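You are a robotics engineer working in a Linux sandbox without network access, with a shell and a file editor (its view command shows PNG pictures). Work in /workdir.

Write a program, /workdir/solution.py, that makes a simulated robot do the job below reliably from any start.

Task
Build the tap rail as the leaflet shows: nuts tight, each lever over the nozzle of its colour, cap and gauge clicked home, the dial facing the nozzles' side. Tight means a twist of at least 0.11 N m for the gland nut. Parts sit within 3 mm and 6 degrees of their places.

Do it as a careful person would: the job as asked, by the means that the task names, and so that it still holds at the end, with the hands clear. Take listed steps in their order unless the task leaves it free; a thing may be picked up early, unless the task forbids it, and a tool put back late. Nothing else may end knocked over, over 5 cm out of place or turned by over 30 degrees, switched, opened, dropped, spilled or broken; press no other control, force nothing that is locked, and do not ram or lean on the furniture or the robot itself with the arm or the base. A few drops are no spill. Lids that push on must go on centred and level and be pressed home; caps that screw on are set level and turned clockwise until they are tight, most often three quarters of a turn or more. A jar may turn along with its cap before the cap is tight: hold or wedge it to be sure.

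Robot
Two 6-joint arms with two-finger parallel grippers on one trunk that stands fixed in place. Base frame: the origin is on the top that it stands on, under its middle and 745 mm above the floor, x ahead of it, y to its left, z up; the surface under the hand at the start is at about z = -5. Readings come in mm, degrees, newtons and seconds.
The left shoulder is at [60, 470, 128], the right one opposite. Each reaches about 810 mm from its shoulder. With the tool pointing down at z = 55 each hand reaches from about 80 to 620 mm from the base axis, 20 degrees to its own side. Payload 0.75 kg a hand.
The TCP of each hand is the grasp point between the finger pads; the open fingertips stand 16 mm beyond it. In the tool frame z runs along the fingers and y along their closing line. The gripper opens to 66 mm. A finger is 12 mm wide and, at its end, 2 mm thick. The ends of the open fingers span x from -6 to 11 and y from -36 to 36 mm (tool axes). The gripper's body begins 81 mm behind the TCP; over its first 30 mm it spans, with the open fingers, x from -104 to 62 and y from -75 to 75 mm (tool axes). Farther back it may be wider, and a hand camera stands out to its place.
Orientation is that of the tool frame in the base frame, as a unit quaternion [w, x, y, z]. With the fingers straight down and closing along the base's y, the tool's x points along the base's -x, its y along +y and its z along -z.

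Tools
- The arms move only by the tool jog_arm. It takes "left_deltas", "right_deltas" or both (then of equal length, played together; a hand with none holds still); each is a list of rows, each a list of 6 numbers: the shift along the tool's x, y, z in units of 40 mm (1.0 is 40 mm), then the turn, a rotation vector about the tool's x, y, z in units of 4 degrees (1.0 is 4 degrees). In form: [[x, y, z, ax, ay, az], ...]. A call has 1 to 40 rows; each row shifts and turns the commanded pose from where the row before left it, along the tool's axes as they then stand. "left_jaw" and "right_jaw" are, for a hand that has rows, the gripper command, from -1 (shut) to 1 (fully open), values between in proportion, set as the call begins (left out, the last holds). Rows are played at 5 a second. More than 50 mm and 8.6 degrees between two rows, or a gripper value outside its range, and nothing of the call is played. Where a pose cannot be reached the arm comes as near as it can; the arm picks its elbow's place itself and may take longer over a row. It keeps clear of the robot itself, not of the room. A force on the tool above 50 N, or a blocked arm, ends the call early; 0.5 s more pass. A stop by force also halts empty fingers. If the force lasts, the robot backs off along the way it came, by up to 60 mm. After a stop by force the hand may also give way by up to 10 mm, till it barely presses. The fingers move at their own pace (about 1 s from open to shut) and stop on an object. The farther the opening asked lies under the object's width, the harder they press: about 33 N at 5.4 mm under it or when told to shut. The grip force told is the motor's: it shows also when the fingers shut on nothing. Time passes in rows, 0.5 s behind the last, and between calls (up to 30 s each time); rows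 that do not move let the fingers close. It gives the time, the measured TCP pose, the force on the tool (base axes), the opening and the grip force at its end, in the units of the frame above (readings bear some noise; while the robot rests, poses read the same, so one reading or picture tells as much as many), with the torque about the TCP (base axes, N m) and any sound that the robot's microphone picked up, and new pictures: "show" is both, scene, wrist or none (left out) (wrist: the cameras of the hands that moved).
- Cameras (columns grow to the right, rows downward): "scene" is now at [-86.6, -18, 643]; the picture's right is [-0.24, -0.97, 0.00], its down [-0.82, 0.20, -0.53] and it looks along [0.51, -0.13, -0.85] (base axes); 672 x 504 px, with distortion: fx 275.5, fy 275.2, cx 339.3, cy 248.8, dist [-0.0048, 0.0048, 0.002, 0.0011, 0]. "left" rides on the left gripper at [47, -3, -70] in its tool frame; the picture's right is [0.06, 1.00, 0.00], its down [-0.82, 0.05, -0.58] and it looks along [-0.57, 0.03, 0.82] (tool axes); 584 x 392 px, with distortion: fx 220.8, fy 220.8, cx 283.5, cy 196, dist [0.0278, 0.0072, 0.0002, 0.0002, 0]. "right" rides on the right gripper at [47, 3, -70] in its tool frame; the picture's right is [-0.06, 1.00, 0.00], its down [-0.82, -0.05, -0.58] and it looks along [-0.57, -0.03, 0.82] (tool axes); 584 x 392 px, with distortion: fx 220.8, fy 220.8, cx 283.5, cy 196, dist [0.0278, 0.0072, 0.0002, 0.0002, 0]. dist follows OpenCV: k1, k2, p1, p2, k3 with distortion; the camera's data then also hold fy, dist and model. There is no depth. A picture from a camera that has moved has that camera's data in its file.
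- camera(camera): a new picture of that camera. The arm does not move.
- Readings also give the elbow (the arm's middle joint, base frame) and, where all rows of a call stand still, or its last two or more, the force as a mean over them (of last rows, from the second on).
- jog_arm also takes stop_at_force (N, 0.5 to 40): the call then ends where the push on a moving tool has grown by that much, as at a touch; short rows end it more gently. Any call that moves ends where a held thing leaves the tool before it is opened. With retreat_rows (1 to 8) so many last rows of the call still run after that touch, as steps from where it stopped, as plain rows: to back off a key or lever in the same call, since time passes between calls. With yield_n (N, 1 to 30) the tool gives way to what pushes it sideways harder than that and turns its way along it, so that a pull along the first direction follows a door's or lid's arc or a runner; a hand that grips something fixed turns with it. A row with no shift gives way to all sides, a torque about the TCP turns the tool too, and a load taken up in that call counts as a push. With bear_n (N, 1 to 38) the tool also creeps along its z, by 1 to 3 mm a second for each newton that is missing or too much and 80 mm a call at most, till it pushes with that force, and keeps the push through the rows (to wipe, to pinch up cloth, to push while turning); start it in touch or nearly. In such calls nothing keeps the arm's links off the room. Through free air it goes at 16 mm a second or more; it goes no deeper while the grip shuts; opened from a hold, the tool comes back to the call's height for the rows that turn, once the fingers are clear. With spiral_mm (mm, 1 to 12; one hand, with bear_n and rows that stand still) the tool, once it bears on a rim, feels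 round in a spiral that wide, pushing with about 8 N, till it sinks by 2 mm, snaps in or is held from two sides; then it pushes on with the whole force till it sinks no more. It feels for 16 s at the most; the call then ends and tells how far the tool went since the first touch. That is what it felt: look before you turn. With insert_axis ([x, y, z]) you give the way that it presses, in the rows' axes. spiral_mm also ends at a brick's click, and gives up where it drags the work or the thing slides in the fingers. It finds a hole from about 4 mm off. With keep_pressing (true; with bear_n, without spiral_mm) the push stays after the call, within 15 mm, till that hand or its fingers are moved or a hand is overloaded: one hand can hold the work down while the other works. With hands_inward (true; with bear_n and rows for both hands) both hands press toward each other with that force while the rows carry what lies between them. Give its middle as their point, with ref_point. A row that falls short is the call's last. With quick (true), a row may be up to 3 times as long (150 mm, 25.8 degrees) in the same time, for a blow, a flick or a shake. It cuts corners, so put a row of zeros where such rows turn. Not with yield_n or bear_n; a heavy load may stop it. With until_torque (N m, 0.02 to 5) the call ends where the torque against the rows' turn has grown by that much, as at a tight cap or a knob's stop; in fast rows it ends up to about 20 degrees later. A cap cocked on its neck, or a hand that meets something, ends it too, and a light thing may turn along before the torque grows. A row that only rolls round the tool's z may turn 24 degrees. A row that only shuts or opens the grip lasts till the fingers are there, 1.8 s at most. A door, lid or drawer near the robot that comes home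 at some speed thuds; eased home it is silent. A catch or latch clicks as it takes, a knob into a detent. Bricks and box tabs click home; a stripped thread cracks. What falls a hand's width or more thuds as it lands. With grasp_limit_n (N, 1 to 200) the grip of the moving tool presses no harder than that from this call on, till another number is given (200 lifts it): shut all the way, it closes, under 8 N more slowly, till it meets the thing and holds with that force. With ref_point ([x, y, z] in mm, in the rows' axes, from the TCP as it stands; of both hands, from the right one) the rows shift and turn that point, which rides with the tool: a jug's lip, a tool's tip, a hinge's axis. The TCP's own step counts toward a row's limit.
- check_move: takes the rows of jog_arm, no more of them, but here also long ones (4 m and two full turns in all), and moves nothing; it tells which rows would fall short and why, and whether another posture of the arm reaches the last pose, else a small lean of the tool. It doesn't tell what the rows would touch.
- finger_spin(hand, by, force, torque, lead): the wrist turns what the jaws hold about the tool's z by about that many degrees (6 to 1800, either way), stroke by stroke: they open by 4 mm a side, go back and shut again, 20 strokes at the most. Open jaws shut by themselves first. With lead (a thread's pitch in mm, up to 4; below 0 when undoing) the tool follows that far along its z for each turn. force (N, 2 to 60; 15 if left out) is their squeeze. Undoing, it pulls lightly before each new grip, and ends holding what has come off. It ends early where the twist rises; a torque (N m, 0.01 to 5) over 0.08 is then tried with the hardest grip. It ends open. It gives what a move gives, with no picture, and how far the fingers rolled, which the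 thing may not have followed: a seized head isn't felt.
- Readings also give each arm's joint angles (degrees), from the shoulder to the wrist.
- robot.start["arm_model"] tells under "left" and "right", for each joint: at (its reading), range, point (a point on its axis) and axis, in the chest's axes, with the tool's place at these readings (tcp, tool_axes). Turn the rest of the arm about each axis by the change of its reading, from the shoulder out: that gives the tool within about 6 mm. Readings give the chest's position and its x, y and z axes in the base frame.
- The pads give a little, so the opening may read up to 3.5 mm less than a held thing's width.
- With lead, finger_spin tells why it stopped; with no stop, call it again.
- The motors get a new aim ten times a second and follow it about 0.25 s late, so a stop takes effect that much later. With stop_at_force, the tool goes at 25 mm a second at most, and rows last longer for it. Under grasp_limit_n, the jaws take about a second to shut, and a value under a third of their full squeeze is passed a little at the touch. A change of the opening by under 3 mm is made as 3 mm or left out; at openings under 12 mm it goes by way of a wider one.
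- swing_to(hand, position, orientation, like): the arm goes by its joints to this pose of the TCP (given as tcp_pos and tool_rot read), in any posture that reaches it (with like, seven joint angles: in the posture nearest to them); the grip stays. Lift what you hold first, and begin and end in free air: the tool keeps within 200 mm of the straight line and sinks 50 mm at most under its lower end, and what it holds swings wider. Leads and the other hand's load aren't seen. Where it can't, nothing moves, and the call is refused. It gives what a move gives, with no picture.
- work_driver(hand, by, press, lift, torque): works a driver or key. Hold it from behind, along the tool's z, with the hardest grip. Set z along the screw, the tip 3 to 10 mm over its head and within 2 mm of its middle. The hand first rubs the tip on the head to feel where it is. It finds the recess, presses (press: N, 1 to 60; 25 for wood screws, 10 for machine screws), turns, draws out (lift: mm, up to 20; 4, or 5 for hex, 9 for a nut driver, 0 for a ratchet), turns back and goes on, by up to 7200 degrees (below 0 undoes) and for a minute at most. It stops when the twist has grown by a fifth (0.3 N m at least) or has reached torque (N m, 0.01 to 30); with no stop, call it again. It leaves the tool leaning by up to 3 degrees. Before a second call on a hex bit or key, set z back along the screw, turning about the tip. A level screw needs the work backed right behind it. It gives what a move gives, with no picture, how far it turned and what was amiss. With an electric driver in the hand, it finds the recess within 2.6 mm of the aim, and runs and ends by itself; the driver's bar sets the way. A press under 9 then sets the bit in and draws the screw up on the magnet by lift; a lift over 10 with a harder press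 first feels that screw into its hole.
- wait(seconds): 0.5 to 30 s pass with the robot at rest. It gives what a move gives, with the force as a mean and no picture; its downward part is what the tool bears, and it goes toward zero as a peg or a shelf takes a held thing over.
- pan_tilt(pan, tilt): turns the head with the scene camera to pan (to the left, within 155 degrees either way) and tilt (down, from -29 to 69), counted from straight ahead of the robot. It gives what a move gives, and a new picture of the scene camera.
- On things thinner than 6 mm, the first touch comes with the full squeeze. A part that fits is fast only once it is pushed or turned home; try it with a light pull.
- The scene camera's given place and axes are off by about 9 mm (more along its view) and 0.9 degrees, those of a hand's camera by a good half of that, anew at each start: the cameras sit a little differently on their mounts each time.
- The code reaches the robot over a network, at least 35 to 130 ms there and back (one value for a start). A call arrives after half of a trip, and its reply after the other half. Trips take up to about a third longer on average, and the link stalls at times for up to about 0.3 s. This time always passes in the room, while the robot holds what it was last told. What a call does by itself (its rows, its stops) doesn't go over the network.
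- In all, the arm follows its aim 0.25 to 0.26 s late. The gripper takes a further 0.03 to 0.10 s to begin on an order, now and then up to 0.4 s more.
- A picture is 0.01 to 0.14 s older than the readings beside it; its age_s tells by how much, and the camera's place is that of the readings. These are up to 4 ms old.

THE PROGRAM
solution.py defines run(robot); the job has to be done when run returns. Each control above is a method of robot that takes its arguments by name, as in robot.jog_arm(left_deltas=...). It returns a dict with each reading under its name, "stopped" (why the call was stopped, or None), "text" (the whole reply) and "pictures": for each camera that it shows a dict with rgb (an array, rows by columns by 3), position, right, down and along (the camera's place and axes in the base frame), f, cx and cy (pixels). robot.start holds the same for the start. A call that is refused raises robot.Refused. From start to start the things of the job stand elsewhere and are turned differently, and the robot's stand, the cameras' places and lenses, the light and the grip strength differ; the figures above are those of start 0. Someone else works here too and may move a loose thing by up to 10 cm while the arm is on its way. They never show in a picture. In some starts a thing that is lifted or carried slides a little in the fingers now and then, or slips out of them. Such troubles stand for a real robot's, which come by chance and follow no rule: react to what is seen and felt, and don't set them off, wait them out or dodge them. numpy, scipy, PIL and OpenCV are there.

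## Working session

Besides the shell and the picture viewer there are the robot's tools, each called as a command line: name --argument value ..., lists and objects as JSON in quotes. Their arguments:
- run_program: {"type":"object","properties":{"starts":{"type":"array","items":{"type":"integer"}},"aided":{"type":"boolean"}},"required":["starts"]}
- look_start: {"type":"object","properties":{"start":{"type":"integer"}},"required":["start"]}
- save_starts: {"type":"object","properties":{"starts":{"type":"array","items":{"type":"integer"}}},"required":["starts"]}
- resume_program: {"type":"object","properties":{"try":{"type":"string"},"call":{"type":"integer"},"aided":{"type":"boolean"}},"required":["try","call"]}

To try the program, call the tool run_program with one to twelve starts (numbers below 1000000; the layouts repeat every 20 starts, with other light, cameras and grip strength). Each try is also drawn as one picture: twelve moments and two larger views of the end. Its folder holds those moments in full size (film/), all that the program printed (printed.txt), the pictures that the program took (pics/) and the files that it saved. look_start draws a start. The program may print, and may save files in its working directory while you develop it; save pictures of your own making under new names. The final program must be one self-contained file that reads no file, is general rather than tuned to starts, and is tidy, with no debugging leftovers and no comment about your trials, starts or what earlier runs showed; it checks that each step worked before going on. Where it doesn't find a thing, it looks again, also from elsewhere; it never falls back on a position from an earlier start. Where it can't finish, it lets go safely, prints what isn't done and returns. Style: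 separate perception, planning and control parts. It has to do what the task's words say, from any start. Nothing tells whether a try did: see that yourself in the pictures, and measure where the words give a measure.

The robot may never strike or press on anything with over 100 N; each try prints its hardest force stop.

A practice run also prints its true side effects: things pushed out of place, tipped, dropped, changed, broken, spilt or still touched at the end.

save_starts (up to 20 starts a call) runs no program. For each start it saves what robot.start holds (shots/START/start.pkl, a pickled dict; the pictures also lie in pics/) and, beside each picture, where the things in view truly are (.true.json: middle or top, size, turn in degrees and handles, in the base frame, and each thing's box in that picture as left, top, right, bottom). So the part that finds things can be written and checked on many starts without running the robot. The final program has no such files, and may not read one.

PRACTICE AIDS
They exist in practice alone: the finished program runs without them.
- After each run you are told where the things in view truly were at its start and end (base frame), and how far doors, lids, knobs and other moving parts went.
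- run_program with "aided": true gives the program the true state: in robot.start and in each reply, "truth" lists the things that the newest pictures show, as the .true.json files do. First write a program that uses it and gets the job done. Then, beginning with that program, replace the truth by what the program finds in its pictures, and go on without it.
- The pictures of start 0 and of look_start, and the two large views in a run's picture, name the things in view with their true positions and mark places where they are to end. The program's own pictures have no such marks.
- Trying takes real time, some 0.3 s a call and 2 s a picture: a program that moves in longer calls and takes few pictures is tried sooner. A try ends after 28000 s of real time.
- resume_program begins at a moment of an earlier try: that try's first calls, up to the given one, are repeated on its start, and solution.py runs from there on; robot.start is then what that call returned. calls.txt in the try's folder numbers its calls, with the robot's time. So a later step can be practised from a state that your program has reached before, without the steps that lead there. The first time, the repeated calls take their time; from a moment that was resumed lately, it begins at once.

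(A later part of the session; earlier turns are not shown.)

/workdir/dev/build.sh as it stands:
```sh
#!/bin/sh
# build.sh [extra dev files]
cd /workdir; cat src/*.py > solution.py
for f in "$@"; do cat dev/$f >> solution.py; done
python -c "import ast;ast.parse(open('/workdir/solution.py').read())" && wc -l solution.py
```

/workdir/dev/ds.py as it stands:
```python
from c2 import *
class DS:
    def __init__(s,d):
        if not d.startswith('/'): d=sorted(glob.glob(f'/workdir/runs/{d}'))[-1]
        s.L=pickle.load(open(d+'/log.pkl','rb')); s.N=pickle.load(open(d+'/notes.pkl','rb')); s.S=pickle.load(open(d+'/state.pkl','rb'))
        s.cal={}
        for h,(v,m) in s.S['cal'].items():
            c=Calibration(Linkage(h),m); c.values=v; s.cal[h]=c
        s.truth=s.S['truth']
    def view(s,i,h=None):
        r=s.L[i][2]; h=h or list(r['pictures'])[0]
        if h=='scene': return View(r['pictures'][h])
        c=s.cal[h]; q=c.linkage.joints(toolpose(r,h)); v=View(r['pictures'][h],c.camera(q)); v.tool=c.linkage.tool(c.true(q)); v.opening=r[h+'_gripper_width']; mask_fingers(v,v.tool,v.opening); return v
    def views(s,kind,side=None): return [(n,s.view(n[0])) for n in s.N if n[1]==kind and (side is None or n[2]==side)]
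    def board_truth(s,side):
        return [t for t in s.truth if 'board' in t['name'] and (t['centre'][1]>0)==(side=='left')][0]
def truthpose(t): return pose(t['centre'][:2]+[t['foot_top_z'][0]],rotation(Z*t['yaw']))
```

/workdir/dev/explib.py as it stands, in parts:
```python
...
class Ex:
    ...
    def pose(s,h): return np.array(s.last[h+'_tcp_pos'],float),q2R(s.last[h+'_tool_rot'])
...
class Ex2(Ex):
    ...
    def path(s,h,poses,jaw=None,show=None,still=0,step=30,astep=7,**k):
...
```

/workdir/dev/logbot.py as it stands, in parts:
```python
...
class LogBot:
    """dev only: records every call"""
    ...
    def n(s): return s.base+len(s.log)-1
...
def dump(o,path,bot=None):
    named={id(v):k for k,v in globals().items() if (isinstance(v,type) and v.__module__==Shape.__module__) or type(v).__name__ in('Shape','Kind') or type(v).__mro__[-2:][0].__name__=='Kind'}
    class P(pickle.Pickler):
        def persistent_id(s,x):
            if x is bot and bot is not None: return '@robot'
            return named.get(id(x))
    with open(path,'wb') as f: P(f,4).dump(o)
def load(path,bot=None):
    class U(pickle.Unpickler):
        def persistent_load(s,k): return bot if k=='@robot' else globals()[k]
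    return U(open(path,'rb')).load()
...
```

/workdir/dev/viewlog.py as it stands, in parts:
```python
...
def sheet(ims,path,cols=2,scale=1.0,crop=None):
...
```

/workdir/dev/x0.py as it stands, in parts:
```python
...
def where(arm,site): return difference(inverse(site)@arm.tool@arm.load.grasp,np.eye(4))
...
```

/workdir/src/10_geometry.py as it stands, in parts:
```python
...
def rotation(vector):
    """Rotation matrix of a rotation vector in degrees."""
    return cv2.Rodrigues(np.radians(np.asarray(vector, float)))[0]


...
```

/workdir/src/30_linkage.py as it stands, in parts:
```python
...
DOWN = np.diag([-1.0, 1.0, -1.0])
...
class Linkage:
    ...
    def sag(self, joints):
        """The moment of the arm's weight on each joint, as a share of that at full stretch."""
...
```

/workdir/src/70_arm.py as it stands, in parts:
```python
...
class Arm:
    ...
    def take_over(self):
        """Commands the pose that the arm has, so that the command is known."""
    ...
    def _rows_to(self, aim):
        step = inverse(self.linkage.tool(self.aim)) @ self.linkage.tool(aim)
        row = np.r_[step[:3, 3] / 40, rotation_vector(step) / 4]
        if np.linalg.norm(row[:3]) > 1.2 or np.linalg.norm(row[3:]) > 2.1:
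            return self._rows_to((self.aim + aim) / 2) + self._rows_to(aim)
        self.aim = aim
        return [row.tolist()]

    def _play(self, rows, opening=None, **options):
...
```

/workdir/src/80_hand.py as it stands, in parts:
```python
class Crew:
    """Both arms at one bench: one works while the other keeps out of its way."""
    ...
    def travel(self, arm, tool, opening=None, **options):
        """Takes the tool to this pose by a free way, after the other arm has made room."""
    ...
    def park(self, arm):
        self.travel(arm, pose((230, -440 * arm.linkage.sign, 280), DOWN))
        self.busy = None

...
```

```bash
cd /workdir; ls -la runs/008_start0 runs/008_start3 runs/013_start21 runs/009_start1 shots/0/pics; head -60 layouts.txt; cat shots/0/pics/000_scene.true.json | head -80; cat dev/e6.py; cat dev/viewlog.py
```

```text
runs/008_start0:
total 41224
drwxr-xr-x  2 agent agent     4096 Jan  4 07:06 .
drwxr-xr-x 21 agent agent     4096 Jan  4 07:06 ..
-rw-r--r--  1 agent agent     1113 Jan  1  1970 calls.txt
-rw-r--r--  1 agent agent  1312683 Jan  1  1970 film.png
-rw-r--r--  1 agent agent 40812618 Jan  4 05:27 log.pkl
-rw-r--r--  1 agent agent     1782 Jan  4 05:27 notes.pkl
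-rw-r--r--  1 agent agent     1967 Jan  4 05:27 printed.txt
-rw-r--r--  1 agent agent    54671 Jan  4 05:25 solution.py
-rw-r--r--  1 agent agent     3264 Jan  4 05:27 state.pkl

runs/008_start3:
total 41168
drwxr-xr-x  2 agent agent     4096 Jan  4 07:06 .
drwxr-xr-x 21 agent agent     4096 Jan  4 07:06 ..
-rw-r--r--  1 agent agent     1113 Jan  1  1970 calls.txt
-rw-r--r--  1 agent agent  1260897 Jan  1  1970 film.png
-rw-r--r--  1 agent agent 40812131 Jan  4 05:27 log.pkl
-rw-r--r--  1 agent agent     1782 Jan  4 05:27 notes.pkl
-rw-r--r--  1 agent agent     1979 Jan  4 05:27 printed.txt
-rw-r--r--  1 agent agent    54671 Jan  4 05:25 solution.py
-rw-r--r--  1 agent agent     3264 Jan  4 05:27 state.pkl

runs/009_start1:
total 51124
drwxr-xr-x  2 agent agent     4096 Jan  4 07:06 .
drwxr-xr-x 21 agent agent     4096 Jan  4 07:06 ..
-rw-r--r--  1 agent agent     1455 Jan  1  1970 calls.txt
-rw-r--r--  1 agent agent  6232185 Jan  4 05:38 ck32.pkl
-rw-r--r--  1 agent agent  6232351 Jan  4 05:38 ck50.pkl
-rw-r--r--  1 agent agent  6232507 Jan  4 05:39 ck77.pkl
-rw-r--r--  1 agent agent  1282498 Jan  1  1970 film.png
-rw-r--r--  1 agent agent 32271915 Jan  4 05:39 log.pkl
-rw-r--r--  1 agent agent     5459 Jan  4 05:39 notes.pkl
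-rw-r--r--  1 agent agent     5010 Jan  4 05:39 printed.txt
-rw-r--r--  1 agent agent    59548 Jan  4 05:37 solution.py

runs/013_start21:
total 68776
drwxr-xr-x  2 agent agent     4096 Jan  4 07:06 .
drwxr-xr-x 21 agent agent     4096 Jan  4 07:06 ..
-rw-r--r--  1 agent agent     3506 Jan  1  1970 calls.txt
-rw-r--r--  1 agent agent  6236151 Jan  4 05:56 ck151.pkl
-rw-r--r--  1 agent agent  6236310 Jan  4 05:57 ck183.pkl
-rw-r--r--  1 agent agent  6235696 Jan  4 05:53 ck32.pkl
-rw-r--r--  1 agent agent  6235990 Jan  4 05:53 ck54.pkl
-rw-r--r--  1 agent agent  5548825 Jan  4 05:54 ck76.pkl
-rw-r--r--  1 agent agent  1247308 Jan  1  1970 film.png
-rw-r--r--  1 agent agent 38577578 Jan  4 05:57 log.pkl
-rw-r--r--  1 agent agent     6133 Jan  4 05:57 notes.pkl
-rw-r--r--  1 agent agent     5694 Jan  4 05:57 printed.txt
-rw-r--r--  1 agent agent    62136 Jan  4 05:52 solution.py

shots/0/pics:
total 1072
drwxr-xr-x 2 agent agent   4096 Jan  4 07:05 .
drwxr-xr-x 3 agent agent   4096 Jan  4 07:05 ..
-rw-r--r-- 1 agent agent    270 Jan  1  1970 000_left.json
-rw-r--r-- 1 agent agent 348746 Jan  1  1970 000_left.png
-rw-r--r-- 1 agent agent   2375 Jan  1  1970 000_left.true.json
-rw-r--r-- 1 agent agent    271 Jan  1  1970 000_right.json
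-rw-r--r-- 1 agent agent 275266 Jan  1  1970 000_right.png
-rw-r--r-- 1 agent agent   2342 Jan  1  1970 000_right.true.json
-rw-r--r-- 1 agent agent    272 Jan  1  1970 000_scene.json
-rw-r--r-- 1 agent agent 433219 Jan  1  1970 000_scene.png
-rw-r--r-- 1 agent agent   2558 Jan  1  1970 000_scene.true.json
--- 0 [340.7, 88.2, 213.3] [353.7, -220.9, 244.3] [-13.8, 58.1]
   blanking cap   [198, 294, 15] [22, 22, 20] 74 0 [5, 25] 
   blue tap lever [303, -324, 12] [20, 56, 14] -6 0 [5, 19] 
   gland nut      [357, 129, 12] [36, 36, 14] 130 0 [5, 19] 
   gland nut      [246, 317, 12] [36, 36, 14] -12 0 [5, 19] 
   gland nut      [265, 168, 12] [36, 36, 14] -83 0 [5, 19] 
   pressure gauge [282, -255, 16] [50, 22, 76] 65 90 [5, 27] 
   red tap lever  [239, -352, 12] [20, 56, 14] 134 0 [5, 19] 
   tap rail       [255, -63, 22] [290, 79, 54] 158 0 [-5, 49] 
   tap rail leafl [528, -64, 127] [420, 193, 265] -87 0 [-5, 260] 
   tap rail parts [260, 221, 8] [200, 220, 26] -89 0 [-5, 21] 
   tap rail parts [274, -347, 7] [200, 220, 25] -75 0 [-5, 20] 
   taper plug     [369, 226, 32] [20, 20, 55] 14 0 [5, 60] 
   taper plug     [187, 124, 32] [20, 20, 55] -41 0 [5, 60] 
   taper plug     [358, 332, 22] [20, 20, 55] -125 0 [-5, 50] 
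   yellow tap lev [336, -438, 11] [20, 56, 14] 45 20 [-6, 27] 
--- 1 [338.0, 100.6, 246.1] [362.6, -205.2, 218.7] [-5.7, 60.1]
   blanking cap   [153, 225, 10] [22, 22, 20] 27 0 [0, 20] 
   blue tap lever [393, -270, 17] [20, 56, 14] -59 0 [10, 24] 
   gland nut      [272, 319, 14] [36, 36, 14] 13 28 [-2, 30] 
   gland nut      [390, 318, 17] [36, 36, 14] 46 0 [10, 24] 
   gland nut      [248, 117, 17] [36, 36, 14] 10 0 [10, 24] 
   pressure gauge [326, -438, 21] [50, 22, 76] 129 90 [10, 32] 
   red tap lever  [466, -436, 17] [20, 56, 14] -90 0 [10, 24] 
   tap rail       [272, -47, 27] [290, 79, 54] -19 0 [0, 54] 
   tap rail leafl [585, -80, 132] [420, 193, 265] -86 0 [0, 265] 
   tap rail parts [363, -351, 12] [200, 220, 25] -90 0 [0, 25] 
   tap rail parts [311, 215, 13] [200, 220, 26] -87 0 [0, 26] 
   taper plug     [352, 256, 37] [20, 20, 55] 84 0 [10, 65] 
   taper plug     [409, 171, 37] [20, 20, 55] -136 0 [10, 65] 
   taper plug     [366, 177, 37] [20, 20, 55] -51 0 [10, 65] 
   yellow tap lev [221, -253, 9] [20, 56, 14] -97 90 [-4, 21] 
--- 2 [328.9, 339.3, 305.0] [288.2, -14.9, 210.4] [6.8, 57.7]
   blanking cap   [240, 387, 13] [22, 22, 20] 75 0 [3, 23] 
   blue tap lever [349, -214, 7] [20, 56, 14] 99 15 [-8, 21] 
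   gland nut      [328, 458, 6] [36, 36, 14] 176 23 [-8, 20] 
   gland nut      [258, 465, 7] [36, 36, 14] 155 26 [-10, 23] 
   gland nut      [285, 313, 10] [36, 36, 14] -32 0 [3, 17] 
   pressure gauge [271, -179, 14] [50, 22, 76] 150 90 [3, 25] 
   red tap lever  [260, -111, 10] [20, 56, 14] -86 0 [3, 17] 
   tap rail       [259, 62, 20] [290, 79, 54] -159 0 [-7, 47] 
   tap rail leafl [528, 38, 125] [420, 193, 265] -97 0 [-7, 258] 
   tap rail parts [228, -204, 5] [200, 220, 25] -97 0 [-7, 18] 
   tap rail parts [299, 351, 6] [200, 220, 26] -97 0 [-7, 19] 
   taper plug     [288, 366, 30] [20, 20, 55] 28 0 [3, 58] 
   taper plug     [404, 308, 30] [20, 20, 55] 142 0 [3, 58] 
   taper plug     [208, 298, 30] [20, 20, 55] -5 0 [3, 58] 
   yellow tap lev [306, -293, 10] [20, 56, 14] -116 0 [3, 17] 
--- 3 [367.8, 307.1, 218.9] [350.5, -42.9, 217.1] [4.5, 50.9]
   blanking cap   [163, 356, 10] [22, 22, 20] 94 90 [-4, 23] 
   blue tap lever [429, -258, 16] [20, 56, 14] 163 0 [9, 23] 
   gland nut      [331, 387, 16] [36, 36, 14] -33 0 [9, 23] 
   gland nut      [228, 416, 16] [36, 36, 14] 121 0 [9, 23] 
   gland nut      [239, 252, 16] [36, 36, 14] -109 0 [9, 23] 
   pressure gauge [235, -130, 15] [50, 22, 76] 163 83 [-6, 37] 
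   red tap lever  [483, -246, 16] [20, 56, 14] -157 0 [9, 23] 
   tap rail       [343, 81, 26] [290, 79, 54] -40 0 [-1, 53] 
   tap rail leafl [607, 69, 132] [420, 193, 265] -80 0 [-1, 264] 
   tap rail parts [294, 356, 12] [200, 220, 26] -82 0 [-1, 25] 
   tap rail parts [373, -199, 12] [200, 220, 25] -82 0 [-1, 24] 
{"time_s": 0.0, "things": [{"name": "tap rail", "centre": [255.0, -63.0, 22.0], "size": [290.0, 79.0, 54.0], "yaw": 158.0, "tilt": 0, "foot_top_z": [-5.0, 49.0], "box": [299, 218, 347, 320]}, {"name": "taper plug", "centre": [369.0, 226.0, 32.0], "size": [20.0, 20.0, 55.0], "yaw": 14.0, "tilt": 0, "foot_top_z": [5.0, 60.0], "box": [201, 236, 215, 251]}, {"name": "red tap lever", "centre": [239.0, -352.0, 12.0], "size": [20.0, 56.0, 14.0], "yaw": 134.0, "tilt": 0, "foot_top_z": [5.0, 19.0], "box": [419, 239, 441, 255]}, {"name": "taper plug", "centre": [187.0, 124.0, 32.0], "size": [20.0, 20.0, 55.0], "yaw": -41.0, "tilt": 0, "foot_top_z": [5.0, 60.0], "box": [246, 292, 258, 306]}, {"name": "yellow tap lever", "centre": [336.0, -438.0, 11.0], "size": [20.0, 56.0, 14.0], "yaw": 45.0, "tilt": 20, "foot_top_z": [-6.0, 27.0], "box": [438, 208, 449, 222]}, {"name": "taper plug", "centre": [358.0, 332.0, 22.0], "size": [20.0, 20.0, 55.0], "yaw": -125.0, "tilt": 0, "foot_top_z": [-5.0, 50.0], "box": [159, 250, 175, 264]}, {"name": "blue tap lever", "centre": [303.0, -324.0, 12.0], "size": [20.0, 56.0, 14.0], "yaw": -6.0, "tilt": 0, "foot_top_z": [5.0, 19.0], "box": [402, 225, 423, 235]}, {"name": "gland nut", "centre": [357.0, 129.0, 12.0], "size": [36.0, 36.0, 14.0], "yaw": 130.0, "tilt": 0, "foot_top_z": [5.0, 19.0], "box": [241, 238, 255, 251]}, {"name": "gland nut", "centre": [246.0, 317.0, 12.0], "size": [36.0, 36.0, 14.0], "yaw": -12.0, "tilt": 0, "foot_top_z":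 [5.0, 19.0], "box": [163, 289, 181, 305]}, {"name": "gland nut", "centre": [265.0, 168.0, 12.0], "size": [36.0, 36.0, 14.0], "yaw": -83.0, "tilt": 0, "foot_top_z": [5.0, 19.0], "box": [226, 270, 242, 284]}, {"name": "blanking cap", "centre": [198.0, 294.0, 15.0], "size": [22.0, 22.0, 20.0], "yaw": 74.0, "tilt": 0, "foot_top_z": [5.0, 25.0], "box": [174, 308, 187, 318]}, {"name": "pressure gauge", "centre": [282.0, -255.0, 16.0], "size": [50.0, 22.0, 76.0], "yaw": 65.0, "tilt": 90, "foot_top_z": [5.0, 27.0], "box": [382, 226, 402, 252]}, {"name": "tap rail parts board", "centre": [260.0, 221.0, 8.0], "size": [200.0, 220.0, 26.0], "yaw": -89.0, "tilt": 0, "foot_top_z": [-5.0, 21.0], "box": [169, 242, 259, 339]}, {"name": "tap rail leaflet", "centre": [528.0, -64.0, 127.0], "size": [420.0, 193.0, 265.0], "yaw": -87.0, "tilt": 0, "foot_top_z": [-5.0, 260.0], "box": [225, 89, 381, 229]}, {"name": "tap rail parts board", "centre": [274.0, -347.0, 7.0], "size": [200.0, 220.0, 25.0], "yaw": -75.0, "tilt": 0, "foot_top_z": [-5.0, 20.0], "box": [372, 200, 476, 286]}]}
def run(robot):
    b=LogBot(robot); c=Crew(b); tr=robot.start['truth']
    try:
        for arm in c.arms.values(): arm.take_over(); c.park(arm)
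        c.head=c.look_with_head(); b.note('head'); tr=b.log[-1][2]['truth']; c.bench=first_look(c.head)
        for side in('right','left'):
            arm=c.arms[side]; c.calibrate_mount(arm); c.calibrate(arm)
            board=c.bench.boards[side]; mid=apply(board.pose,(0,0,10)); out=unit((mid-arm.linkage.shoulder)*[1,1,0]); tan=np.cross(Z,out); n=0
            for roll,d in((90,-110*tan),(90,0*tan),(90,110*tan),(0,110*out),(0,0*out),(0,-110*out)):
                tool=c.choose_view(arm,mid+d,[(roll,290,o,0) for o in(0,8,-8,16,-16,24,-24)])
                if tool is None: print('no view'); continue
                v=c.look_from(arm,tool); b.note('over',side); n+=c.sight(arm,board,v,n>=1)
            for t in tr:
                if 'rail' in t['name'] or t['centre'][1]*arm.linkage.sign>0: continue
                r0=np.clip(arm.goal[5],-100,100)
                for roll,o,s in((r0,0,0),(r0+(60 if r0<0 else -60),25,0)):
                    tool=c.choose_view(arm,np.array(t['centre'],float),[(roll+dr,aw,o*k,s) for aw in(160,185,210) for k in(1,-1) for dr in(0,40,-40,80,-80)])
                    if tool is None: print('no view',t['name']); continue
                    c.look_from(arm,tool); b.note('close',side,t)
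            print(side,arm.calibration.values)
        c.park(c.busy)
    finally:
        if c.bench: pickle.dump(dict(cal={h:(a.calibration.values,a.calibration.stated_mount) for h,a in c.arms.items()},rail=c.bench.rail.pose,boards={h:m.pose for h,m in c.bench.boards.items()},leaflet=c.bench.leaflet.pose,truth=tr),open('state.pkl','wb'))
        b.save()
import cv2,pickle,numpy as np,sys
def sheet(ims,path,cols=2,scale=1.0,crop=None):
    out=[]
    for name,im in ims:
        im=np.ascontiguousarray(im[:,:,::-1])
        if crop: im=im[crop[1]:crop[3],crop[0]:crop[2]]
        im=cv2.resize(im,None,fx=scale,fy=scale,interpolation=cv2.INTER_CUBIC)
        cv2.putText(im,str(name),(5,20),0,0.6,(0,255,255),2); out.append(im)
    H=max(o.shape[0] for o in out);W=max(o.shape[1] for o in out)
    out=[cv2.copyMakeBorder(o,0,H-o.shape[0],0,W-o.shape[1],0) for o in out]
    while len(out)%cols: out.append(out[0]*0)
    cv2.imwrite(path,np.vstack([np.hstack(out[i:i+cols]) for i in range(0,len(out),cols)]))
if __name__=='__main__':
    L=pickle.load(open(sys.argv[1],'rb'))
    idx=eval(sys.argv[2]); ims=[(i,p['rgb']) for i in idx for c,p in L[i][2].get('pictures',{}).items()]
    sheet(ims,sys.argv[3],int(sys.argv[4]),float(sys.argv[5]),eval(sys.argv[6]) if len(sys.argv)>6 else None)
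```

View /workdir/start0/pics/000_scene.png

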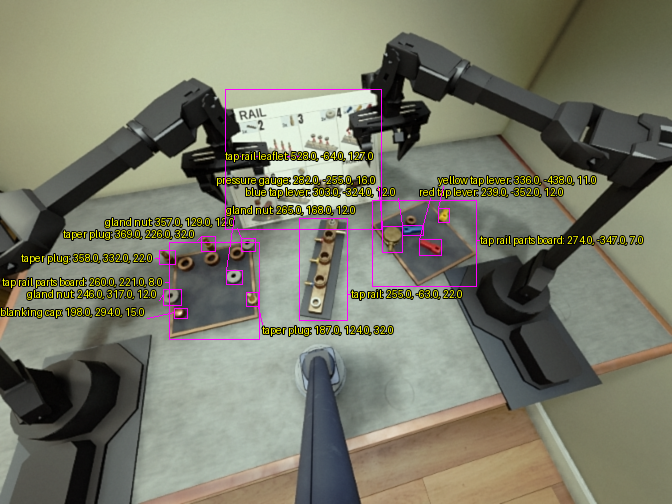

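```bash
cd /workdir; grep -E "^---|tap rail  " layouts.txt | paste - - | awk '{print $2,$13,$14,$15,$19}'; awk '/^---/{s=$2} !/^---/{n=NF; if ($(n-2)!=0 && $0 !~ /gauge/) print s,$0}' layouts.txt; grep gauge layouts.txt; cd dev; cat > t.py <<'E'
from ds import *
d=DS('008_start3')
ims=[(f'{n[0]} {n[1]}',v.rgb) for n,v in d.views('over')]
sheet([ims[i] for i in (0,1,2,6,7,8)],'/workdir/v/a.png',3,1.0)
E
python t.py
```

```text
0 [255, -63, 22] 158
1 [272, -47, 27] -19
2 [259, 62, 20] -159
3 [343, 81, 26] -40
4 [286, 79, 19] 32
5 [306, 104, 24] 13
6 [282, -24, 18] -33
7 [329, -65, 23] -97
8 [308, 48, 26] 173
9 [284, 15, 17] -31
10 [240, -13, 22] -145
11 [271, -27, 27] 129
12 [291, -72, 24] 40
13 [250, -24, 20] -121
14 [219, -37, 22] -150
15 [322, -55, 18] 3
16 [270, 36, 24] 81
17 [260, 7, 18] 163
18 [203, -6, 24] -131
19 [307, 2, 20] 6
0    yellow tap lev [336, -438, 11] [20, 56, 14] 45 20 [-6, 27] 
1    gland nut      [272, 319, 14] [36, 36, 14] 13 28 [-2, 30] 
1    yellow tap lev [221, -253, 9] [20, 56, 14] -97 90 [-4, 21] 
2    blue tap lever [349, -214, 7] [20, 56, 14] 99 15 [-8, 21] 
2    gland nut      [328, 458, 6] [36, 36, 14] 176 23 [-8, 20] 
2    gland nut      [258, 465, 7] [36, 36, 14] 155 26 [-10, 23] 
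3    blanking cap   [163, 356, 10] [22, 22, 20] 94 90 [-4, 23] 
3    taper plug     [322, 501, 9] [20, 20, 55] 25 87 [-5, 23] 
3    yellow tap lev [487, -141, 13] [20, 56, 14] -125 16 [-1, 27] 
4    gland nut      [299, 425, 6] [36, 36, 14] -37 28 [-11, 24] 
4    gland nut      [406, 230, 5] [36, 36, 14] 23 23 [-11, 21] 
4    red tap lever  [204, -349, 1] [20, 56, 14] -19 90 [-11, 14] 
4    taper plug     [144, 305, 2] [20, 20, 55] -93 87 [-14, 17] 
5    gland nut      [514, 394, 11] [36, 36, 14] -136 29 [-7, 30] 
6    gland nut      [345, 364, 6] [36, 36, 14] -120 30 [-12, 24] 
6    gland nut      [418, 149, 7] [36, 36, 14] -129 31 [-12, 25] 
6    taper plug     [489, 217, 12] [20, 20, 55] -65 58 [-14, 39] 
7    gland nut      [213, 212, 9] [36, 36, 14] -104 24 [-6, 25] 
7    taper plug     [473, 226, 5] [20, 20, 55] -106 87 [-10, 21] 
7    yellow tap lev [437, -411, 10] [20, 56, 14] 40 19 [-5, 25] 
8    gland nut      [342, 437, 13] [36, 36, 14] -69 23 [-2, 28] 
8    red tap lever  [420, -122, 15] [20, 56, 14] -159 17 [-1, 30] 
8    taper plug     [489, 305, 9] [20, 20, 55] -72 87 [-5, 23] 
9    red tap lever  [405, -332, 5] [20, 56, 14] 23 17 [-10, 20] 
9    taper plug     [307, 465, 0] [20, 20, 55] -176 87 [-14, 14] 
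10    gland nut      [189, 346, 10] [36, 36, 14] -74 27 [-6, 25] 
10    gland nut      [117, 207, 9] [36, 36, 14] -165 24 [-6, 23] 
10    taper plug     [375, 123, 5] [20, 20, 55] -170 86 [-7, 17] 
11    red tap lever  [136, -205, 13] [20, 56, 14] -166 22 [-2, 28] 
12    blue tap lever [394, -292, 12] [20, 56, 14] 91 16 [-3, 27] 
13    gland nut      [363, 197, 7] [36, 36, 14] 103 25 [-7, 21] 
13    taper plug     [237, 397, 2] [20, 20, 55] -168 87 [-13, 18] 
14    taper plug     [400, 145, 5] [20, 20, 55] -155 87 [-9, 19] 
14    yellow tap lev [251, -184, 4] [20, 56, 14] -175 90 [-8, 17] 
15    taper plug     [383, 151, 1] [20, 20, 55] 0 87 [-14, 17] 
16    blue tap lever [395, -318, 12] [20, 56, 14] -38 19 [-3, 26] 
16    gland nut      [215, 413, 11] [36, 36, 14] -30 27 [-6, 29] 
17    taper plug     [409, 223, 0] [20, 20, 55] 79 87 [-13, 14] 
18    gland nut      [190, 283, 11] [36, 36, 14] 87 25 [-3, 26] 
18    gland nut      [428, 302, 12] [36, 36, 14] 78 30 [-3, 28] 
18    gland nut      [279, 175, 12] [36, 36, 14] 87 28 [-3, 27] 
19    gland nut      [438, 212, 7] [36, 36, 14] -178 26 [-9, 23] 
19    taper plug     [469, 328, 3] [20, 20, 55] -73 86 [-10, 16] 
   pressure gauge [282, -255, 16] [50, 22, 76] 65 90 [5, 27] 
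   pressure gauge [326, -438, 21] [50, 22, 76] 129 90 [10, 32] 
   pressure gauge [271, -179, 14] [50, 22, 76] 150 90 [3, 25] 
   pressure gauge [235, -130, 15] [50, 22, 76] 163 83 [-6, 37] 
   pressure gauge [321, -336, 13] [50, 22, 76] -155 90 [2, 24] 
   pressure gauge [218, -303, 16] [50, 22, 76] 31 100 [-6, 37] 
   pressure gauge [338, -220, 12] [50, 22, 76] -57 90 [1, 23] 
   pressure gauge [235, -279, 17] [50, 22, 76] 2 90 [6, 28] 
   pressure gauge [479, -190, 20] [50, 22, 76] -128 90 [9, 31] 
   pressure gauge [415, -156, 11] [50, 22, 76] 75 90 [0, 22] 
   pressure gauge [278, -417, 16] [50, 22, 76] -148 90 [5, 27] 
   pressure gauge [259, -373, 21] [50, 22, 76] -26 90 [10, 32] 
   pressure gauge [226, -390, 18] [50, 22, 76] -46 90 [7, 29] 
   pressure gauge [464, -320, 14] [50, 22, 76] -137 90 [3, 25] 
   pressure gauge [311, -364, 16] [50, 22, 76] 75 90 [5, 27] 
   pressure gauge [401, -209, 12] [50, 22, 76] -6 90 [1, 23] 
   pressure gauge [297, -370, 14] [50, 22, 76] -107 85 [-7, 34] 
   pressure gauge [322, -358, 12] [50, 22, 76] -101 90 [1, 23] 
   pressure gauge [293, -340, 18] [50, 22, 76] -117 90 [7, 29] 
   pressure gauge [451, -319, 14] [50, 22, 76] 105 90 [3, 25] 
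```

View /workdir/v/a.png

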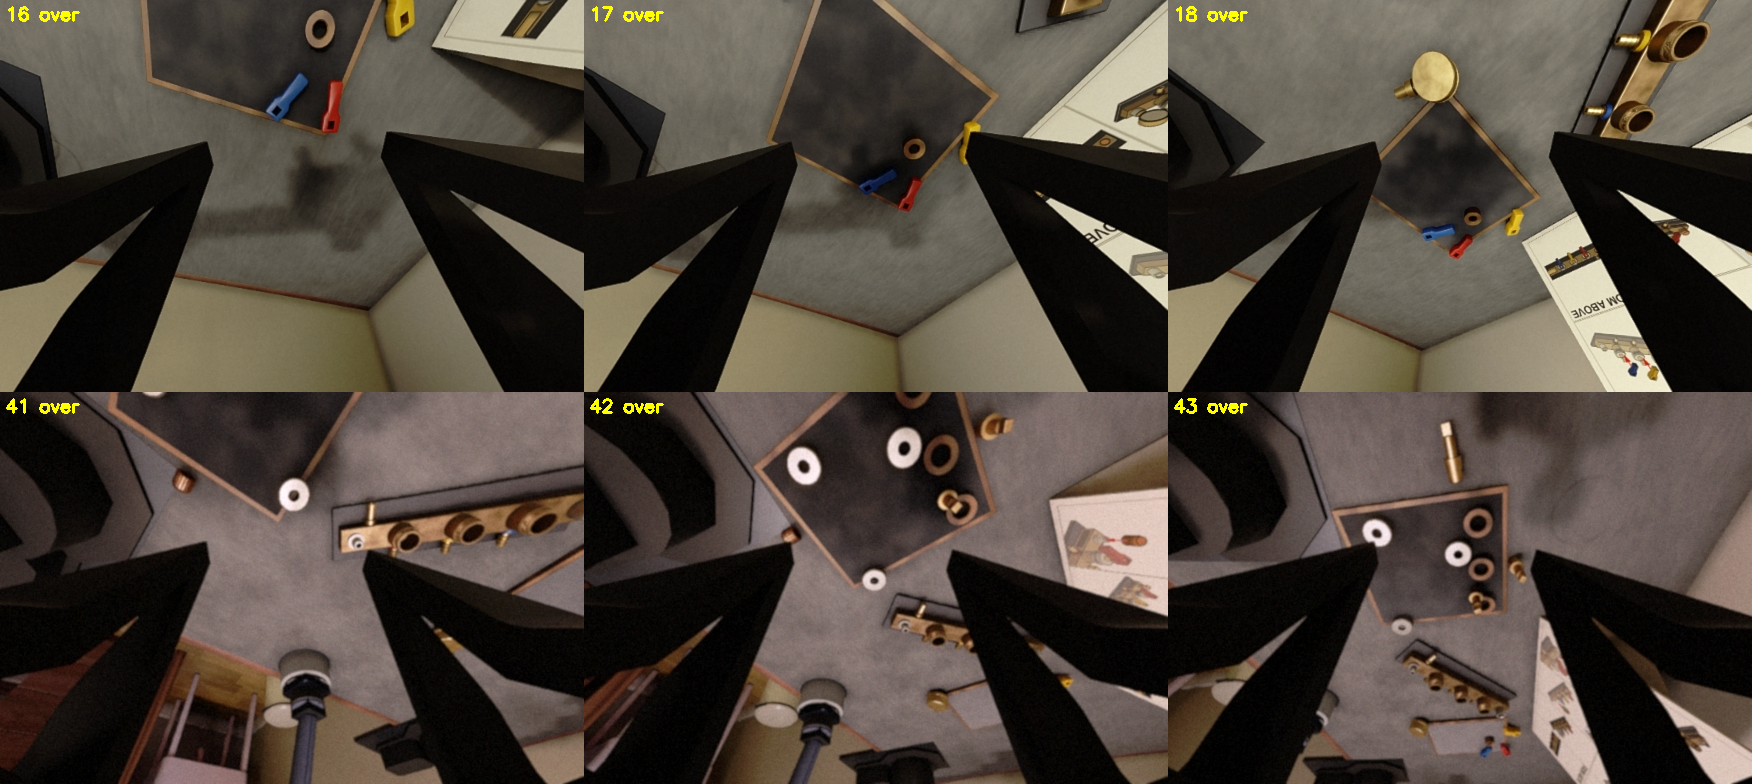

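```bash
cd /workdir; cat dev/x5.py dev/x6.py | cut -c1-260; cut -c1-330 runs/015_start21/printed.txt | head -60
```

```text
def run(robot):
    global b_
    b=b_=LogBot(robot)
    try:
        c=b.restore('/workdir/runs/013_start21/ck32.pkl'); c.link.reading=robot.start; arm=c.arms['left']; x=BOSSES[0]; P=lambda k:[p for p in c.bench.parts if k in p.name]
        plug=P('plug')[0]; site=c.bench.rail.pose@shift(x,0,0)
        y=best_yaw(c,arm,lambda y:[plug.pose@topgrip(y,27),site@shift(0,0,60)@topgrip(y,27)],range(0,360,15),30,(plug,))
        pick(c,arm,plug,topgrip(y,27),12); site=carry_over(c,arm,x,60,[20,200]); moveto(arm,site,0,0,58); arm.settle(.8,3)
        w=descend(arm,site,(48,38,32,28,25)); let_go(c,arm,site,29,30)
        nut=P('nut')[2]; y=best_yaw(c,arm,lambda y:[nut.pose@topgrip(y,1.5,2)],range(0,360,15),54,(nut,))
        pick(c,arm,nut,topgrip(y,1.5,2),36); site=carry_over(c,arm,x,86,range(0,360,15)); moveto(arm,site,0,0,80); arm.settle(.8,3)
        w=descend(arm,site,(72,62,54,50,47)); moveto(arm,site,0,0,49); arm.grip(50); arm.load=None; nut.pose=site@shift(0,0,46)
        def roll_to(a,z,**k):
            q=arm.linkage.joints(site@shift(0,0,z)@pose((0,0,9),DOWN)); q[5]=a; return arm.follow([q],**k)
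        def pos(): return (apply(inverse(site)@arm.tool,(0,0,9))).round(1)
        for stroke in range(4):
            roll_to(-160,49-stroke); arm.settle(.8,2); arm.grip(0)
            r=roll_to(160 if stroke<3 else -50,48.2-stroke,until_torque=.2)
            if stroke<3: arm.grip(50)
        out=[]
        for k in range(40):
            r=roll_to(arm.goal[5]+4,45.5,pace=20); tq=r['left_wrist_torque'][2]; out.append(f'{arm.read[5]+160+960:.0f}:{tq:.2f}')
            if tq>.35: break
        print(' '.join(out[-5:])); arm.grip(50)
        r=arm.slide(shift(0,0,60)@arm.linkage.tool(arm.goal),show='wrist',rest=1); tru(b,'left',site[:3,3])
        print('=== lever'); arm=c.arms['right']; lev=P('blue')[0]; site=c.bench.rail.pose@shift(x,0,0)
        y=best_yaw(c,arm,lambda y:[T@grip_pose((0,0,7),y*X,-Z,5.5) for T in(lev.pose,site@shift(0,0,90)@turn(Z,20))],(1,-1),38,(lev,))
        G=grip_pose((0,0,7),y*X,-Z,5.5); pick(c,arm,lev,G,20)
        site=carry_over(c,arm,x,108,[20]); refit(c,arm,plug,arm.view(),(.3,.3,.3,.3,.3,8),NEAR); site=site@turn(Z,wrap(heading(plug.pose[:3,0])-heading(site[:3,0]),180)); print('key yaw',rel(c,site))
        for dx,dy in((2,0),(0,-2),(-1.2,0),(0,1.2),(0,0),(0,0),(0,0)):
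            moveto(arm,site,dx,dy,89); moveto(arm,site,dx,dy,86); arm.settle(.5,3); print('  start',where(arm,site))
            w=descend(arm,site,(83,80,77,74),dx,dy,6)
            if w[2]<79 and dx==dy==0: break
        w=descend(arm,site,(71,68,65),stop=8); inhand(arm,b.camera(camera='right')); tru(b,'right',site[:3,3],40)
        moveto(arm,site,0,0,w[2]); out=[]
        for a in(-5,-10,-15,-20):
            r=moveto(arm,site@turn(Z,a),0,0,w[2],20); out.append(f"{a}:{where(arm,site)[5]:.1f}/{r['right_wrist_torque'][2]}")
        print(out); r=let_go(c,arm,site@turn(Z,-20),w[2],38); tru(b,'right',site[:3,3],40); refit(c,arm,lev,arm.view(r['pictures']['right']))
        print('=== gauge'); g=P('gauge')[0]; so=c.bench.rail.pose@shift(SOCKET,0,0); gp=lambda s:grip_pose((0,0,51.6),s*X,-Z-Y,6)
        y=best_yaw(c,arm,lambda s:[g.pose@gp(s)],(1,-1),66,(g,)); pick(c,arm,g,gp(y),48)
        site=carry_over(c,arm,SOCKET,52,range(0,360,15)); print('gauge yaw',rel(c,site)); moveto(arm,site,0,0,47); arm.settle(.6,4)
        w=descend(arm,site,(43,39,35,31,28,25)); inhand(arm,b.camera(camera='right')); moveto(arm,site,0,0,w[2]); arm.grip(66); arm.load=None; g.pose=site@shift(0,0,w[2])
        r=arm.slide(arm.linkage.tool(arm.goal)@shift(0,0,-50),show='wrist',rest=1); tru(b,'right',site[:3,3]); refit(c,arm,g,arm.view(r['pictures']['right']),(2,2,3,3,3,8))
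        top=level(g.pose,g.pose[2,3])@shift(0,0,75.4); press(c,arm,top,(5,10,15,20,25,30,35),(0,180)); tru(b,'right',site[:3,3])
    finally: b.save()

def exhibit(c,b,arm):
    other=c.arms['right' if arm.side=='left' else 'left']; s=arm.linkage.sign; p=arm.load
    zt=unit(np.array([.25,s*1.,-.35])); yt=unit(np.cross(zt,Z)); A=pose((300,-20*s,190),np.c_[np.cross(yt,zt),yt,zt])
    if abs(arm.linkage.joints(A)[5])>120: A=A@turn(Z,180)
    c.travel(arm,A,rest=1); c.busy=None; T=arm.tool@p.grasp; mid=apply(T,p.shape.points.mean(0))
    for d in((0.1,-s*1.,-.05),(0.25,-s*1,-.6)):
        zo=unit(d); yo=unit(np.cross(zo,Z)); R=np.c_[np.cross(yo,zo),yo,zo]
        if abs(other.linkage.joints(pose(mid,R))[5])>120: R=R@rotation(Z*180)
        B=pose(mid-R@(10,0,62),R); other.follow(c.space(other).route(other.goal,other.linkage.joints(B@shift(0,0,-60)))); r=other.slide(B,rest=1,show='wrist'); v=other.view(r['pictures'][other.side]); b.note('fit',p.name,v.pose,T,other.side); other.slide(B@shi
    c.park(other); c.busy=arm
def run(robot):
    global b_
    b=b_=LogBot(robot)
    try:
        c=b.restore('/workdir/runs/013_start21/ck32.pkl'); c.link.reading=robot.start; P=lambda k:[p for p in c.bench.parts if k in p.name]
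        for side,p,gs,w in(('left',P('nut')[2],[topgrip(y,3,2) for y in range(0,360,30)],36),('left',P('cap')[0],[topgrip(y,5,2) for y in range(0,360,30)],22),('right',P('blue')[0],[grip_pose((0,-12,7),s*X,-Z,4) for s in(1,-1)],20),('right',P('gauge')[0],[grip
            arm=c.arms[side]; G=gs[best_yaw(c,arm,lambda k:[p.pose@gs[k]],range(len(gs)),w+18,(p,))]; pick(c,arm,p,G,w); exhibit(c,b,arm)
            c.travel(arm,shift(0,0,25)@p.pose@inverse(p.grasp)); arm.slide(p.pose@inverse(p.grasp),7); arm.grip(min(66,w+18)); arm.load=None; arm.slide(shift(0,0,50)@arm.linkage.tool(arm.goal)); c.park(arm)
    finally: b.save()
33 refit taper plug 0.83 [-1.66  0.45  0.92 -0.08  0.01  0.66]
36 refit taper plug 0.81 [-0.16 -0.48  0.51  0.01 -0.36  0.17]
40 inhand 0.77 [-0.89  0.36  0.72  0.83  0.47  1.32]
41 inhand 0.8 [-0.13  0.14  0.83 -0.1   0.64 -0.54]
41 rail 0.77 1063 [ 0.08 -0.81  0.92  0.1  -0.07  0.01]
50 48:(0.5,-1.1,47.6,y0)F2 38:(0.7,-1.7,37.9,y0)F2 32:(0.2,-0.3,31.0,y0)F2 28:(0.1,-0.9,27.7,y0)F4 25:(0.2,-1.3,27.6,y0)F7
54 refit gland nut 0.84 [-3.36 -0.87  1.49  0.37 -0.22  0.51]
58 refit gland nut 0.86 [ 0.01 -0.51  1.11  0.13 -0.42 -0.06]
65 inhand 0.9 [-0.19  0.58  0.07  1.71  0.16  0.12]
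66 inhand 0.85 [0.04 0.04 0.07 0.18 0.34 0.04]
66 rail 0.76 866 [-0.39 -0.03  0.46  0.04  0.05 -0.05]
74 72:(0.3,-0.6,72.9,y-0)F2 62:(0.2,-0.4,63.5,y-0)F2 54:(0.3,-1.0,55.4,y-0)F2 50:(0.5,-1.0,52.7,y-0)F7 47:(0.3,-0.3,50.7,y-0)F13
1076:0.09 1080:0.11 1084:0.15 1087:0.19 1089:0.55
   truth [('r plug', [210.0, -24.0, 56.0], 1.0, 0, [29.0, 84.0]), ('nd nut', [210.0, -24.0, 53.0], -4.0, 0, [46.0, 60.0])]
=== lever
111 refit blue tap lever 0.87 [-3.14  0.98 -1.19  1.5   1.16 -0.11]
113 refit blue tap lever 0.73 [ 0.11  0.1  -0.    1.05  0.66 -0.13]
120 inhand 0.33 [1.42 0.23 0.42 0.4  0.28 0.12]
121 inhand 0.41 [ 0.14 -0.79 -0.33 -0.85  0.38 -1.93]
121 rail 0.84 1538 [ 0.49  1.65  0.01 -0.24 -0.06 -0.3 ]
122 refit taper plug 0.05 [-0.08  0.04  0.02 -0.01 -0.02  1.55]
key yaw [-66.    -0.    -0.15  -0.22  -0.1   21.9 ]
  start [ 2.33 -0.23 85.   -0.24  0.04 -0.01]
131 83:(2.6,1.0,82.6,y-0)F10 80:(2.2,0.0,82.6,y-0)F7 77:(2.4,0.6,82.6,y-0)F9 74:(2.7,2.4,82.6,y-0)F16
  start [-0.58 -1.7  86.82 -0.24  0.2  -0.09]
140 83:(-0.5,-0.1,83.1,y-0)F2 80:(-0.7,-0.2,80.7,y-0)F4 77:(-1.4,-0.0,76.8,y-0)F3 74:(-1.3,0.1,74.5,y-0)F2
  start [-1.74 -0.74 85.79 -0.17 -0.05 -0.09]
149 83:(-1.7,-0.7,78.9,y-0)F0 80:(-1.5,-0.3,77.7,y-0)F1 77:(-1.7,-0.0,76.0,y-0)F2 74:(-1.3,0.4,72.4,y-0)F2
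  start [ 0.1   0.01 85.3  -0.08  0.2   0.24]
158 83:(0.9,0.7,82.4,y-0)F6 80:(1.0,1.2,82.4,y-0)F14 77:(0.8,1.3,82.2,y-0)F16 74:(1.3,3.2,82.5,y-0)F19
  start [ 0.68 -0.99 85.72 -0.32  0.12  0.07]
167 83:(0.6,0.2,82.3,y-0)F12 80:(0.9,0.8,82.3,y-0)F13 77:(1.3,2.1,82.4,y-0)F15 74:(1.6,3.2,82.5,y-0)F19
  start [ 0.11 -0.99 85.22 -0.41  0.04 -0.01]
176 83:(0.7,0.6,83.2,y-0)F1 80:(-0.8,0.1,77.5,y0)F-0 77:(-0.8,0.1,75.2,y0)F2 74:(-0.6,0.5,72.6,y0)F4
179 71:(-1.0,1.2,71.7,y0)F4 68:(-1.3,1.9,71.5,y0)F14 65:(-1.3,2.0,71.4,y0)F18
180 inhand 0.56 [-0.07 -1.34 -0.42 -1.64  0.24  2.51]
   truth [('r plug', [210.0, -24.0, 56.0], 0.0, 1, [28.0, 84.0]), (' lever', [211.0, -41.0, 79.0], 0.0, 1, [72.0, 87.0]), ('nd nut', [210.0, -24.0, 53.0], -4.0, 0, [46.0, 60.0])]
['-5:-5.0/0.0', '-10:-9.8/0.0', '-15:-15.0/-0.01', '-20:-19.8/0.0']
   truth [('r plug', [210.0, -25.0, 56.0], -14.0, 0, [29.0, 84.0]), (' lever', [206.0, -42.0, 78.0], -14.0, 5, [69.0, 88.0]), ('nd nut', [210.0, -24.0, 53.0], -4.0, 0, [46.0, 60.0])]
190 refit blue tap lever 0.73 [-0.02 -0.84  1.43  0.01 -0.12  2.98]
=== gauge
191 refit pressure gauge 0.85 [-6.14 -1.92 -3.26  0.09 -0.1  -0.01]
194 refit pressure gauge 0.83 [ 0.18  0.27  0.82 -0.31  0.45 -0.02]
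197 inhand 0.79 [0.39 0.36 0.06 0.03 0.02 0.  ]
198 inhand 0.82 [-0.35  0.04  0.34 -0.35 -0.99 -0.5 ]
198 rail 0.77 912 [0.32 1.05 0.91 0.2  0.13 0.18]
gauge yaw [120.     0.     0.51   0.3   -0.22 180.  ]
209 43:(1.4,-0.7,43.0,y-0)F2 39:(0.1,-1.9,40.4,y-0)F2 35:(-0.1,-1.8,35.9,y0)F2 31:(0.2,-1.6,31.8,y-0)F1 28:(-0.0,-1.8,28.8,y-0)F3 25:(-0.4,-2.6,28.7,y-0)F7
210 inhand 0.66 [ 0.07 -0.06 -0.06  0.04 -0.03 -0.02]
   truth [(' gauge', [386.0, -86.0, 68.0], 160.0, 0, [30.0, 106.0])]
214 refit pressure gauge 0.74 [ 1.77  2.28  0.18  0.34 -0.63 -0.96]
227 press 5:[1.8 0.  0. ]F8 10:[ 2.3 -0.1 -0.7]F7['heard: snap'] 15:[ 2.5 -0.2 -0.8]F13 20:[ 2.5 -0.8 -1.1]F22 25:[ 2.7 -1.1 -1. ]F30 30:[ 2.8 -1.1 -1.1]F32 35:[ 2.7 -1.2 -1.2]F40
   truth [(' gauge', [386.0, -86.0, 67.0], 160.0, 0, [29.0, 105.0])]
```

```bash
cd /workdir/dev; cat > t.py <<'E'
from c2 import *
for d in sorted(glob.glob('/workdir/runs/01[0-6]*')):
    if not os.path.exists(d+'/log.pkl'): continue
    L=pickle.load(open(d+'/log.pkl','rb'))
    for i,(n,k,r) in enumerate(L):
        ex=[l for l in r.get('text','').split('\n') if not l.startswith(('t:','left_','right_','chest','head','truth','left joints','right joints'))]
        if r.get('stopped') or (ex and n=='jog_arm'): print(d[-11:],i,n,[a for a in k if 'deltas' not in a],r.get('stopped'),str(ex)[:400], r.get('heard'))
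print(L[5][2].keys())
E
python t.py | head -40; cat x4.py | cut -c1-220 | head -40; cut -c1-300 ../runs/014_start21/printed.txt | tail -20
```

```text
/011_start1 4 finger_spin ['hand', 'by', 'force', 'torque', 'lead'] the arm has no room for the strokes ['fingers rolled: 44.0', 'strokes: 3', 'stopped: the arm has no room for the strokes'] None
/012_start1 2 jog_arm [] stopped in row 21 (left hand): the held thing left the tool; the commanded pose is now the measured one ['stopped in row 21 (left hand): the held thing left the tool; the commanded pose is now the measured one'] None
014_start21 129 jog_arm [] None ['heard: snap'] snap
014_start21 136 jog_arm ['show', 'right_jaw'] None ['right hand out of reach, approached as far as the arm can: row 21 (row 21: joint 6 at its end (1 is at the shoulder); short by 4.0 mm and 2.0 degrees)'] None
015_start21 190 jog_arm [] None ['heard: snap'] snap
dict_keys(['stopped', 'text', 't', 'left_tcp_pos', 'left_tool_rot', 'left_ft_force', 'left_wrist_torque', 'left_gripper_width', 'left_grasp_force', 'left_joint angles', 'left_elbow', 'right_tcp_pos', 'right_tool_rot', 'right_ft_force', 'right_wrist_torque', 'right_gripper_width', 'right_grasp_force', 'right_joint angles', 'right_elbow', "left joints allow a turn about the tool's z of", 'chest position', 'chest axes', 'head pan, tilt', 'truth', 'pictures'])

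def run(robot):
    global b_
    b=b_=LogBot(robot)
    try:
        c=startup(b); b.checkpoint(c,'calibrated'); arm=c.arms['left']; x=BOSSES[0]; P=lambda k:[p for p in c.bench.parts if k in p.name]
        plug=P('plug')[0]; site=c.bench.rail.pose@shift(x,0,0)
        y=best_yaw(c,arm,lambda y:[plug.pose@topgrip(y,27),site@shift(0,0,60)@topgrip(y,27)],range(0,360,15),30,(plug,))
        pick(c,arm,plug,topgrip(y,27),12); site=carry_over(c,arm,x,60,[0,180]); moveto(arm,site,0,0,58); arm.settle(.8,3)
        w=descend(arm,site,(48,38,32,28,25)); let_go(c,arm,site,29,30); b.checkpoint(c,'plug')
        nut=P('nut')[2]; y=best_yaw(c,arm,lambda y:[nut.pose@topgrip(y,1.5,2)],range(0,360,15),54,(nut,))
        pick(c,arm,nut,topgrip(y,1.5,2),36); site=carry_over(c,arm,x,86,range(0,360,15)); moveto(arm,site,0,0,80); arm.settle(.8,3)
        w=descend(arm,site,(72,62,54,50,47)); moveto(arm,site,0,0,49); arm.grip(50); arm.load=None; nut.pose=site@shift(0,0,49)
        def roll_to(a,z,**k):
            q=arm.linkage.joints(site@shift(0,0,z)@pose((0,0,9),DOWN)); q[5]=a; return arm.follow([q],**k)
        def pos(): return (apply(inverse(site)@arm.tool,(0,0,9))).round(1)
        roll_to(-150,49); arm.settle(.8,3); tru(b,'left',site[:3,3]); done=0; b.checkpoint(c,'nut on')
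        for stroke in range(4):
            arm.grip(0,grasp_limit_n=200); out=[]
            for a in range(-125,151,25):
                r=roll_to(a,48-stroke,pace=25); tq=r['left_wrist_torque'][2]; out.append(f"{tq:.2f}/{pos()[2]:.1f}/{arm.force[2]:.0f}")
                if tq>.2: done+=1
                if done>=1: break
            print(stroke,' '.join(out),pos()); say(arm,r,'end'); tru(b,'left',site[:3,3])
            if done:
                for k in range(4):
                    r=roll_to(arm.goal[5]+1.5,48-stroke,pace=25); print('   more',r['left_wrist_torque'],arm.read[5],pos())
                tru(b,'left',site[:3,3])
            arm.grip(50)
            if done: break
            roll_to(-150,48-stroke); arm.settle(.8,2)
        r=arm.slide(shift(0,0,60)@arm.linkage.tool(arm.goal),show='wrist',rest=1); tru(b,'left',site[:3,3],80); look_rail(c,arm,r); b.checkpoint(c,'tight')
        cap=P('cap')[0]; y=best_yaw(c,arm,lambda y:[cap.pose@topgrip(y,4,2)],range(0,360,15),40,(cap,))
        pick(c,arm,cap,topgrip(y,4,2),22); site=carry_over(c,arm,SPIGOT,50,range(0,360,15)); moveto(arm,site,0,0,47); arm.settle(.6,4)
        w=descend(arm,site,(43,39,35,32,29,26,23,20,17),stop=14); inhand(arm,b.camera(camera='left')); r=let_go(c,arm,site,round(w[2]),40); tru(b,'left',site[:3,3]); refit(c,arm,cap,arm.view(r['pictures']['left'])); b.ch
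    finally: b.save()
  File "<frozen runpy>", line 203, in _run_module_as_main
  File "<frozen runpy>", line 88, in _run_code
  File "solution.py", line 1298, in run
    G=grip_pose((0,0,7),X if y==0 else -X,-Z,5.5); pick(c,arm,lev,G,20)
                                                   ~~~~^^^^^^^^^^^^^^^^
  File "solution.py", line 1224, in pick
    v=c.look_from(arm,part.pose@G@back,op); refit(c,arm,part,v)
  File "solution.py", line 1109, in look_from
    reply = self.travel(arm, tool, opening, rest=1, show="wrist")
  File "solution.py", line 1091, in travel
    return arm.follow(path, opening=opening, **options)
           ~~~~~~~~~~^^^^^^^^^^^^^^^^^^^^^^^^^^^^^^^^^^
  File "solution.py", line 1038, in follow
    return self._play(rows + [[0.0] * 6] * rest, **options)
           ~~~~~~~~~~^^^^^^^^^^^^^^^^^^^^^^^^^^^^^^^^^^^^^^
  File "solution.py", line 1016, in _play
    raise Setback(f"the {self.side} arm was stopped: {reply['stopped'] or 'out of reach'}")
<run_path>.Setback: the right arm was stopped: out of reach
```

```bash
cd /workdir; cat > dev/x7.py <<'E'
def run(robot):
    b=LogBot(robot); c=Crew(b); rng=np.random.default_rng(1); rec=[]
    try:
        for arm in c.arms.values(): arm.take_over(); c.park(arm)
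        for side,p in(('left',(260,30,120)),('right',(330,-60,120))):
            arm=c.arms[side]; c.travel(arm,pose(p,rotation(Z*30)@DOWN),rest=1)
            q=arm.joints; fr=np.array([0.11, 0.22 + abs(arm.linkage.sag(q)[1]), 0.42, 0.13, 0.2, 0.17]); dr=np.array([0, -1.75 * arm.linkage.sag(q)[1], -0.52, 0, 0, 0])
            lag=np.array([dr-fr,dr+fr]); mm=np.array([8.5,8.5,7,3.8,3.8,1.]); r0=arm.read
            for k in range(60):
                size=rng.choice([.2,.4,.8,1.6,3.2],6); s=np.where(rng.random(6)<.5-np.clip((arm.read-r0)*mm/12,-.4,.4),1,-1); dq=size*s/mm
                before=arm.read; old=arm.aim; aim=before+dq+lag[(s>0)*1,range(6)]; n=1+(k//20)
                rows=[]
                for i in range(n): rows+=arm._rows_to(old+(aim-old)*(i+1)/n)
                arm._play(rows); a1=arm.read
                if k%10==9: arm._play([[0.]*6]*3); print('creep',(arm.read-a1)*mm)
                rec.append((side,n,dq,before,a1,aim)); lag[(s>0)*1,range(6)]=aim-arm.read
    finally: pickle.dump(rec,open('rec.pkl','wb'))
E
sh dev/build.sh logbot.py x7.py
```

```text
1195 solution.py
```

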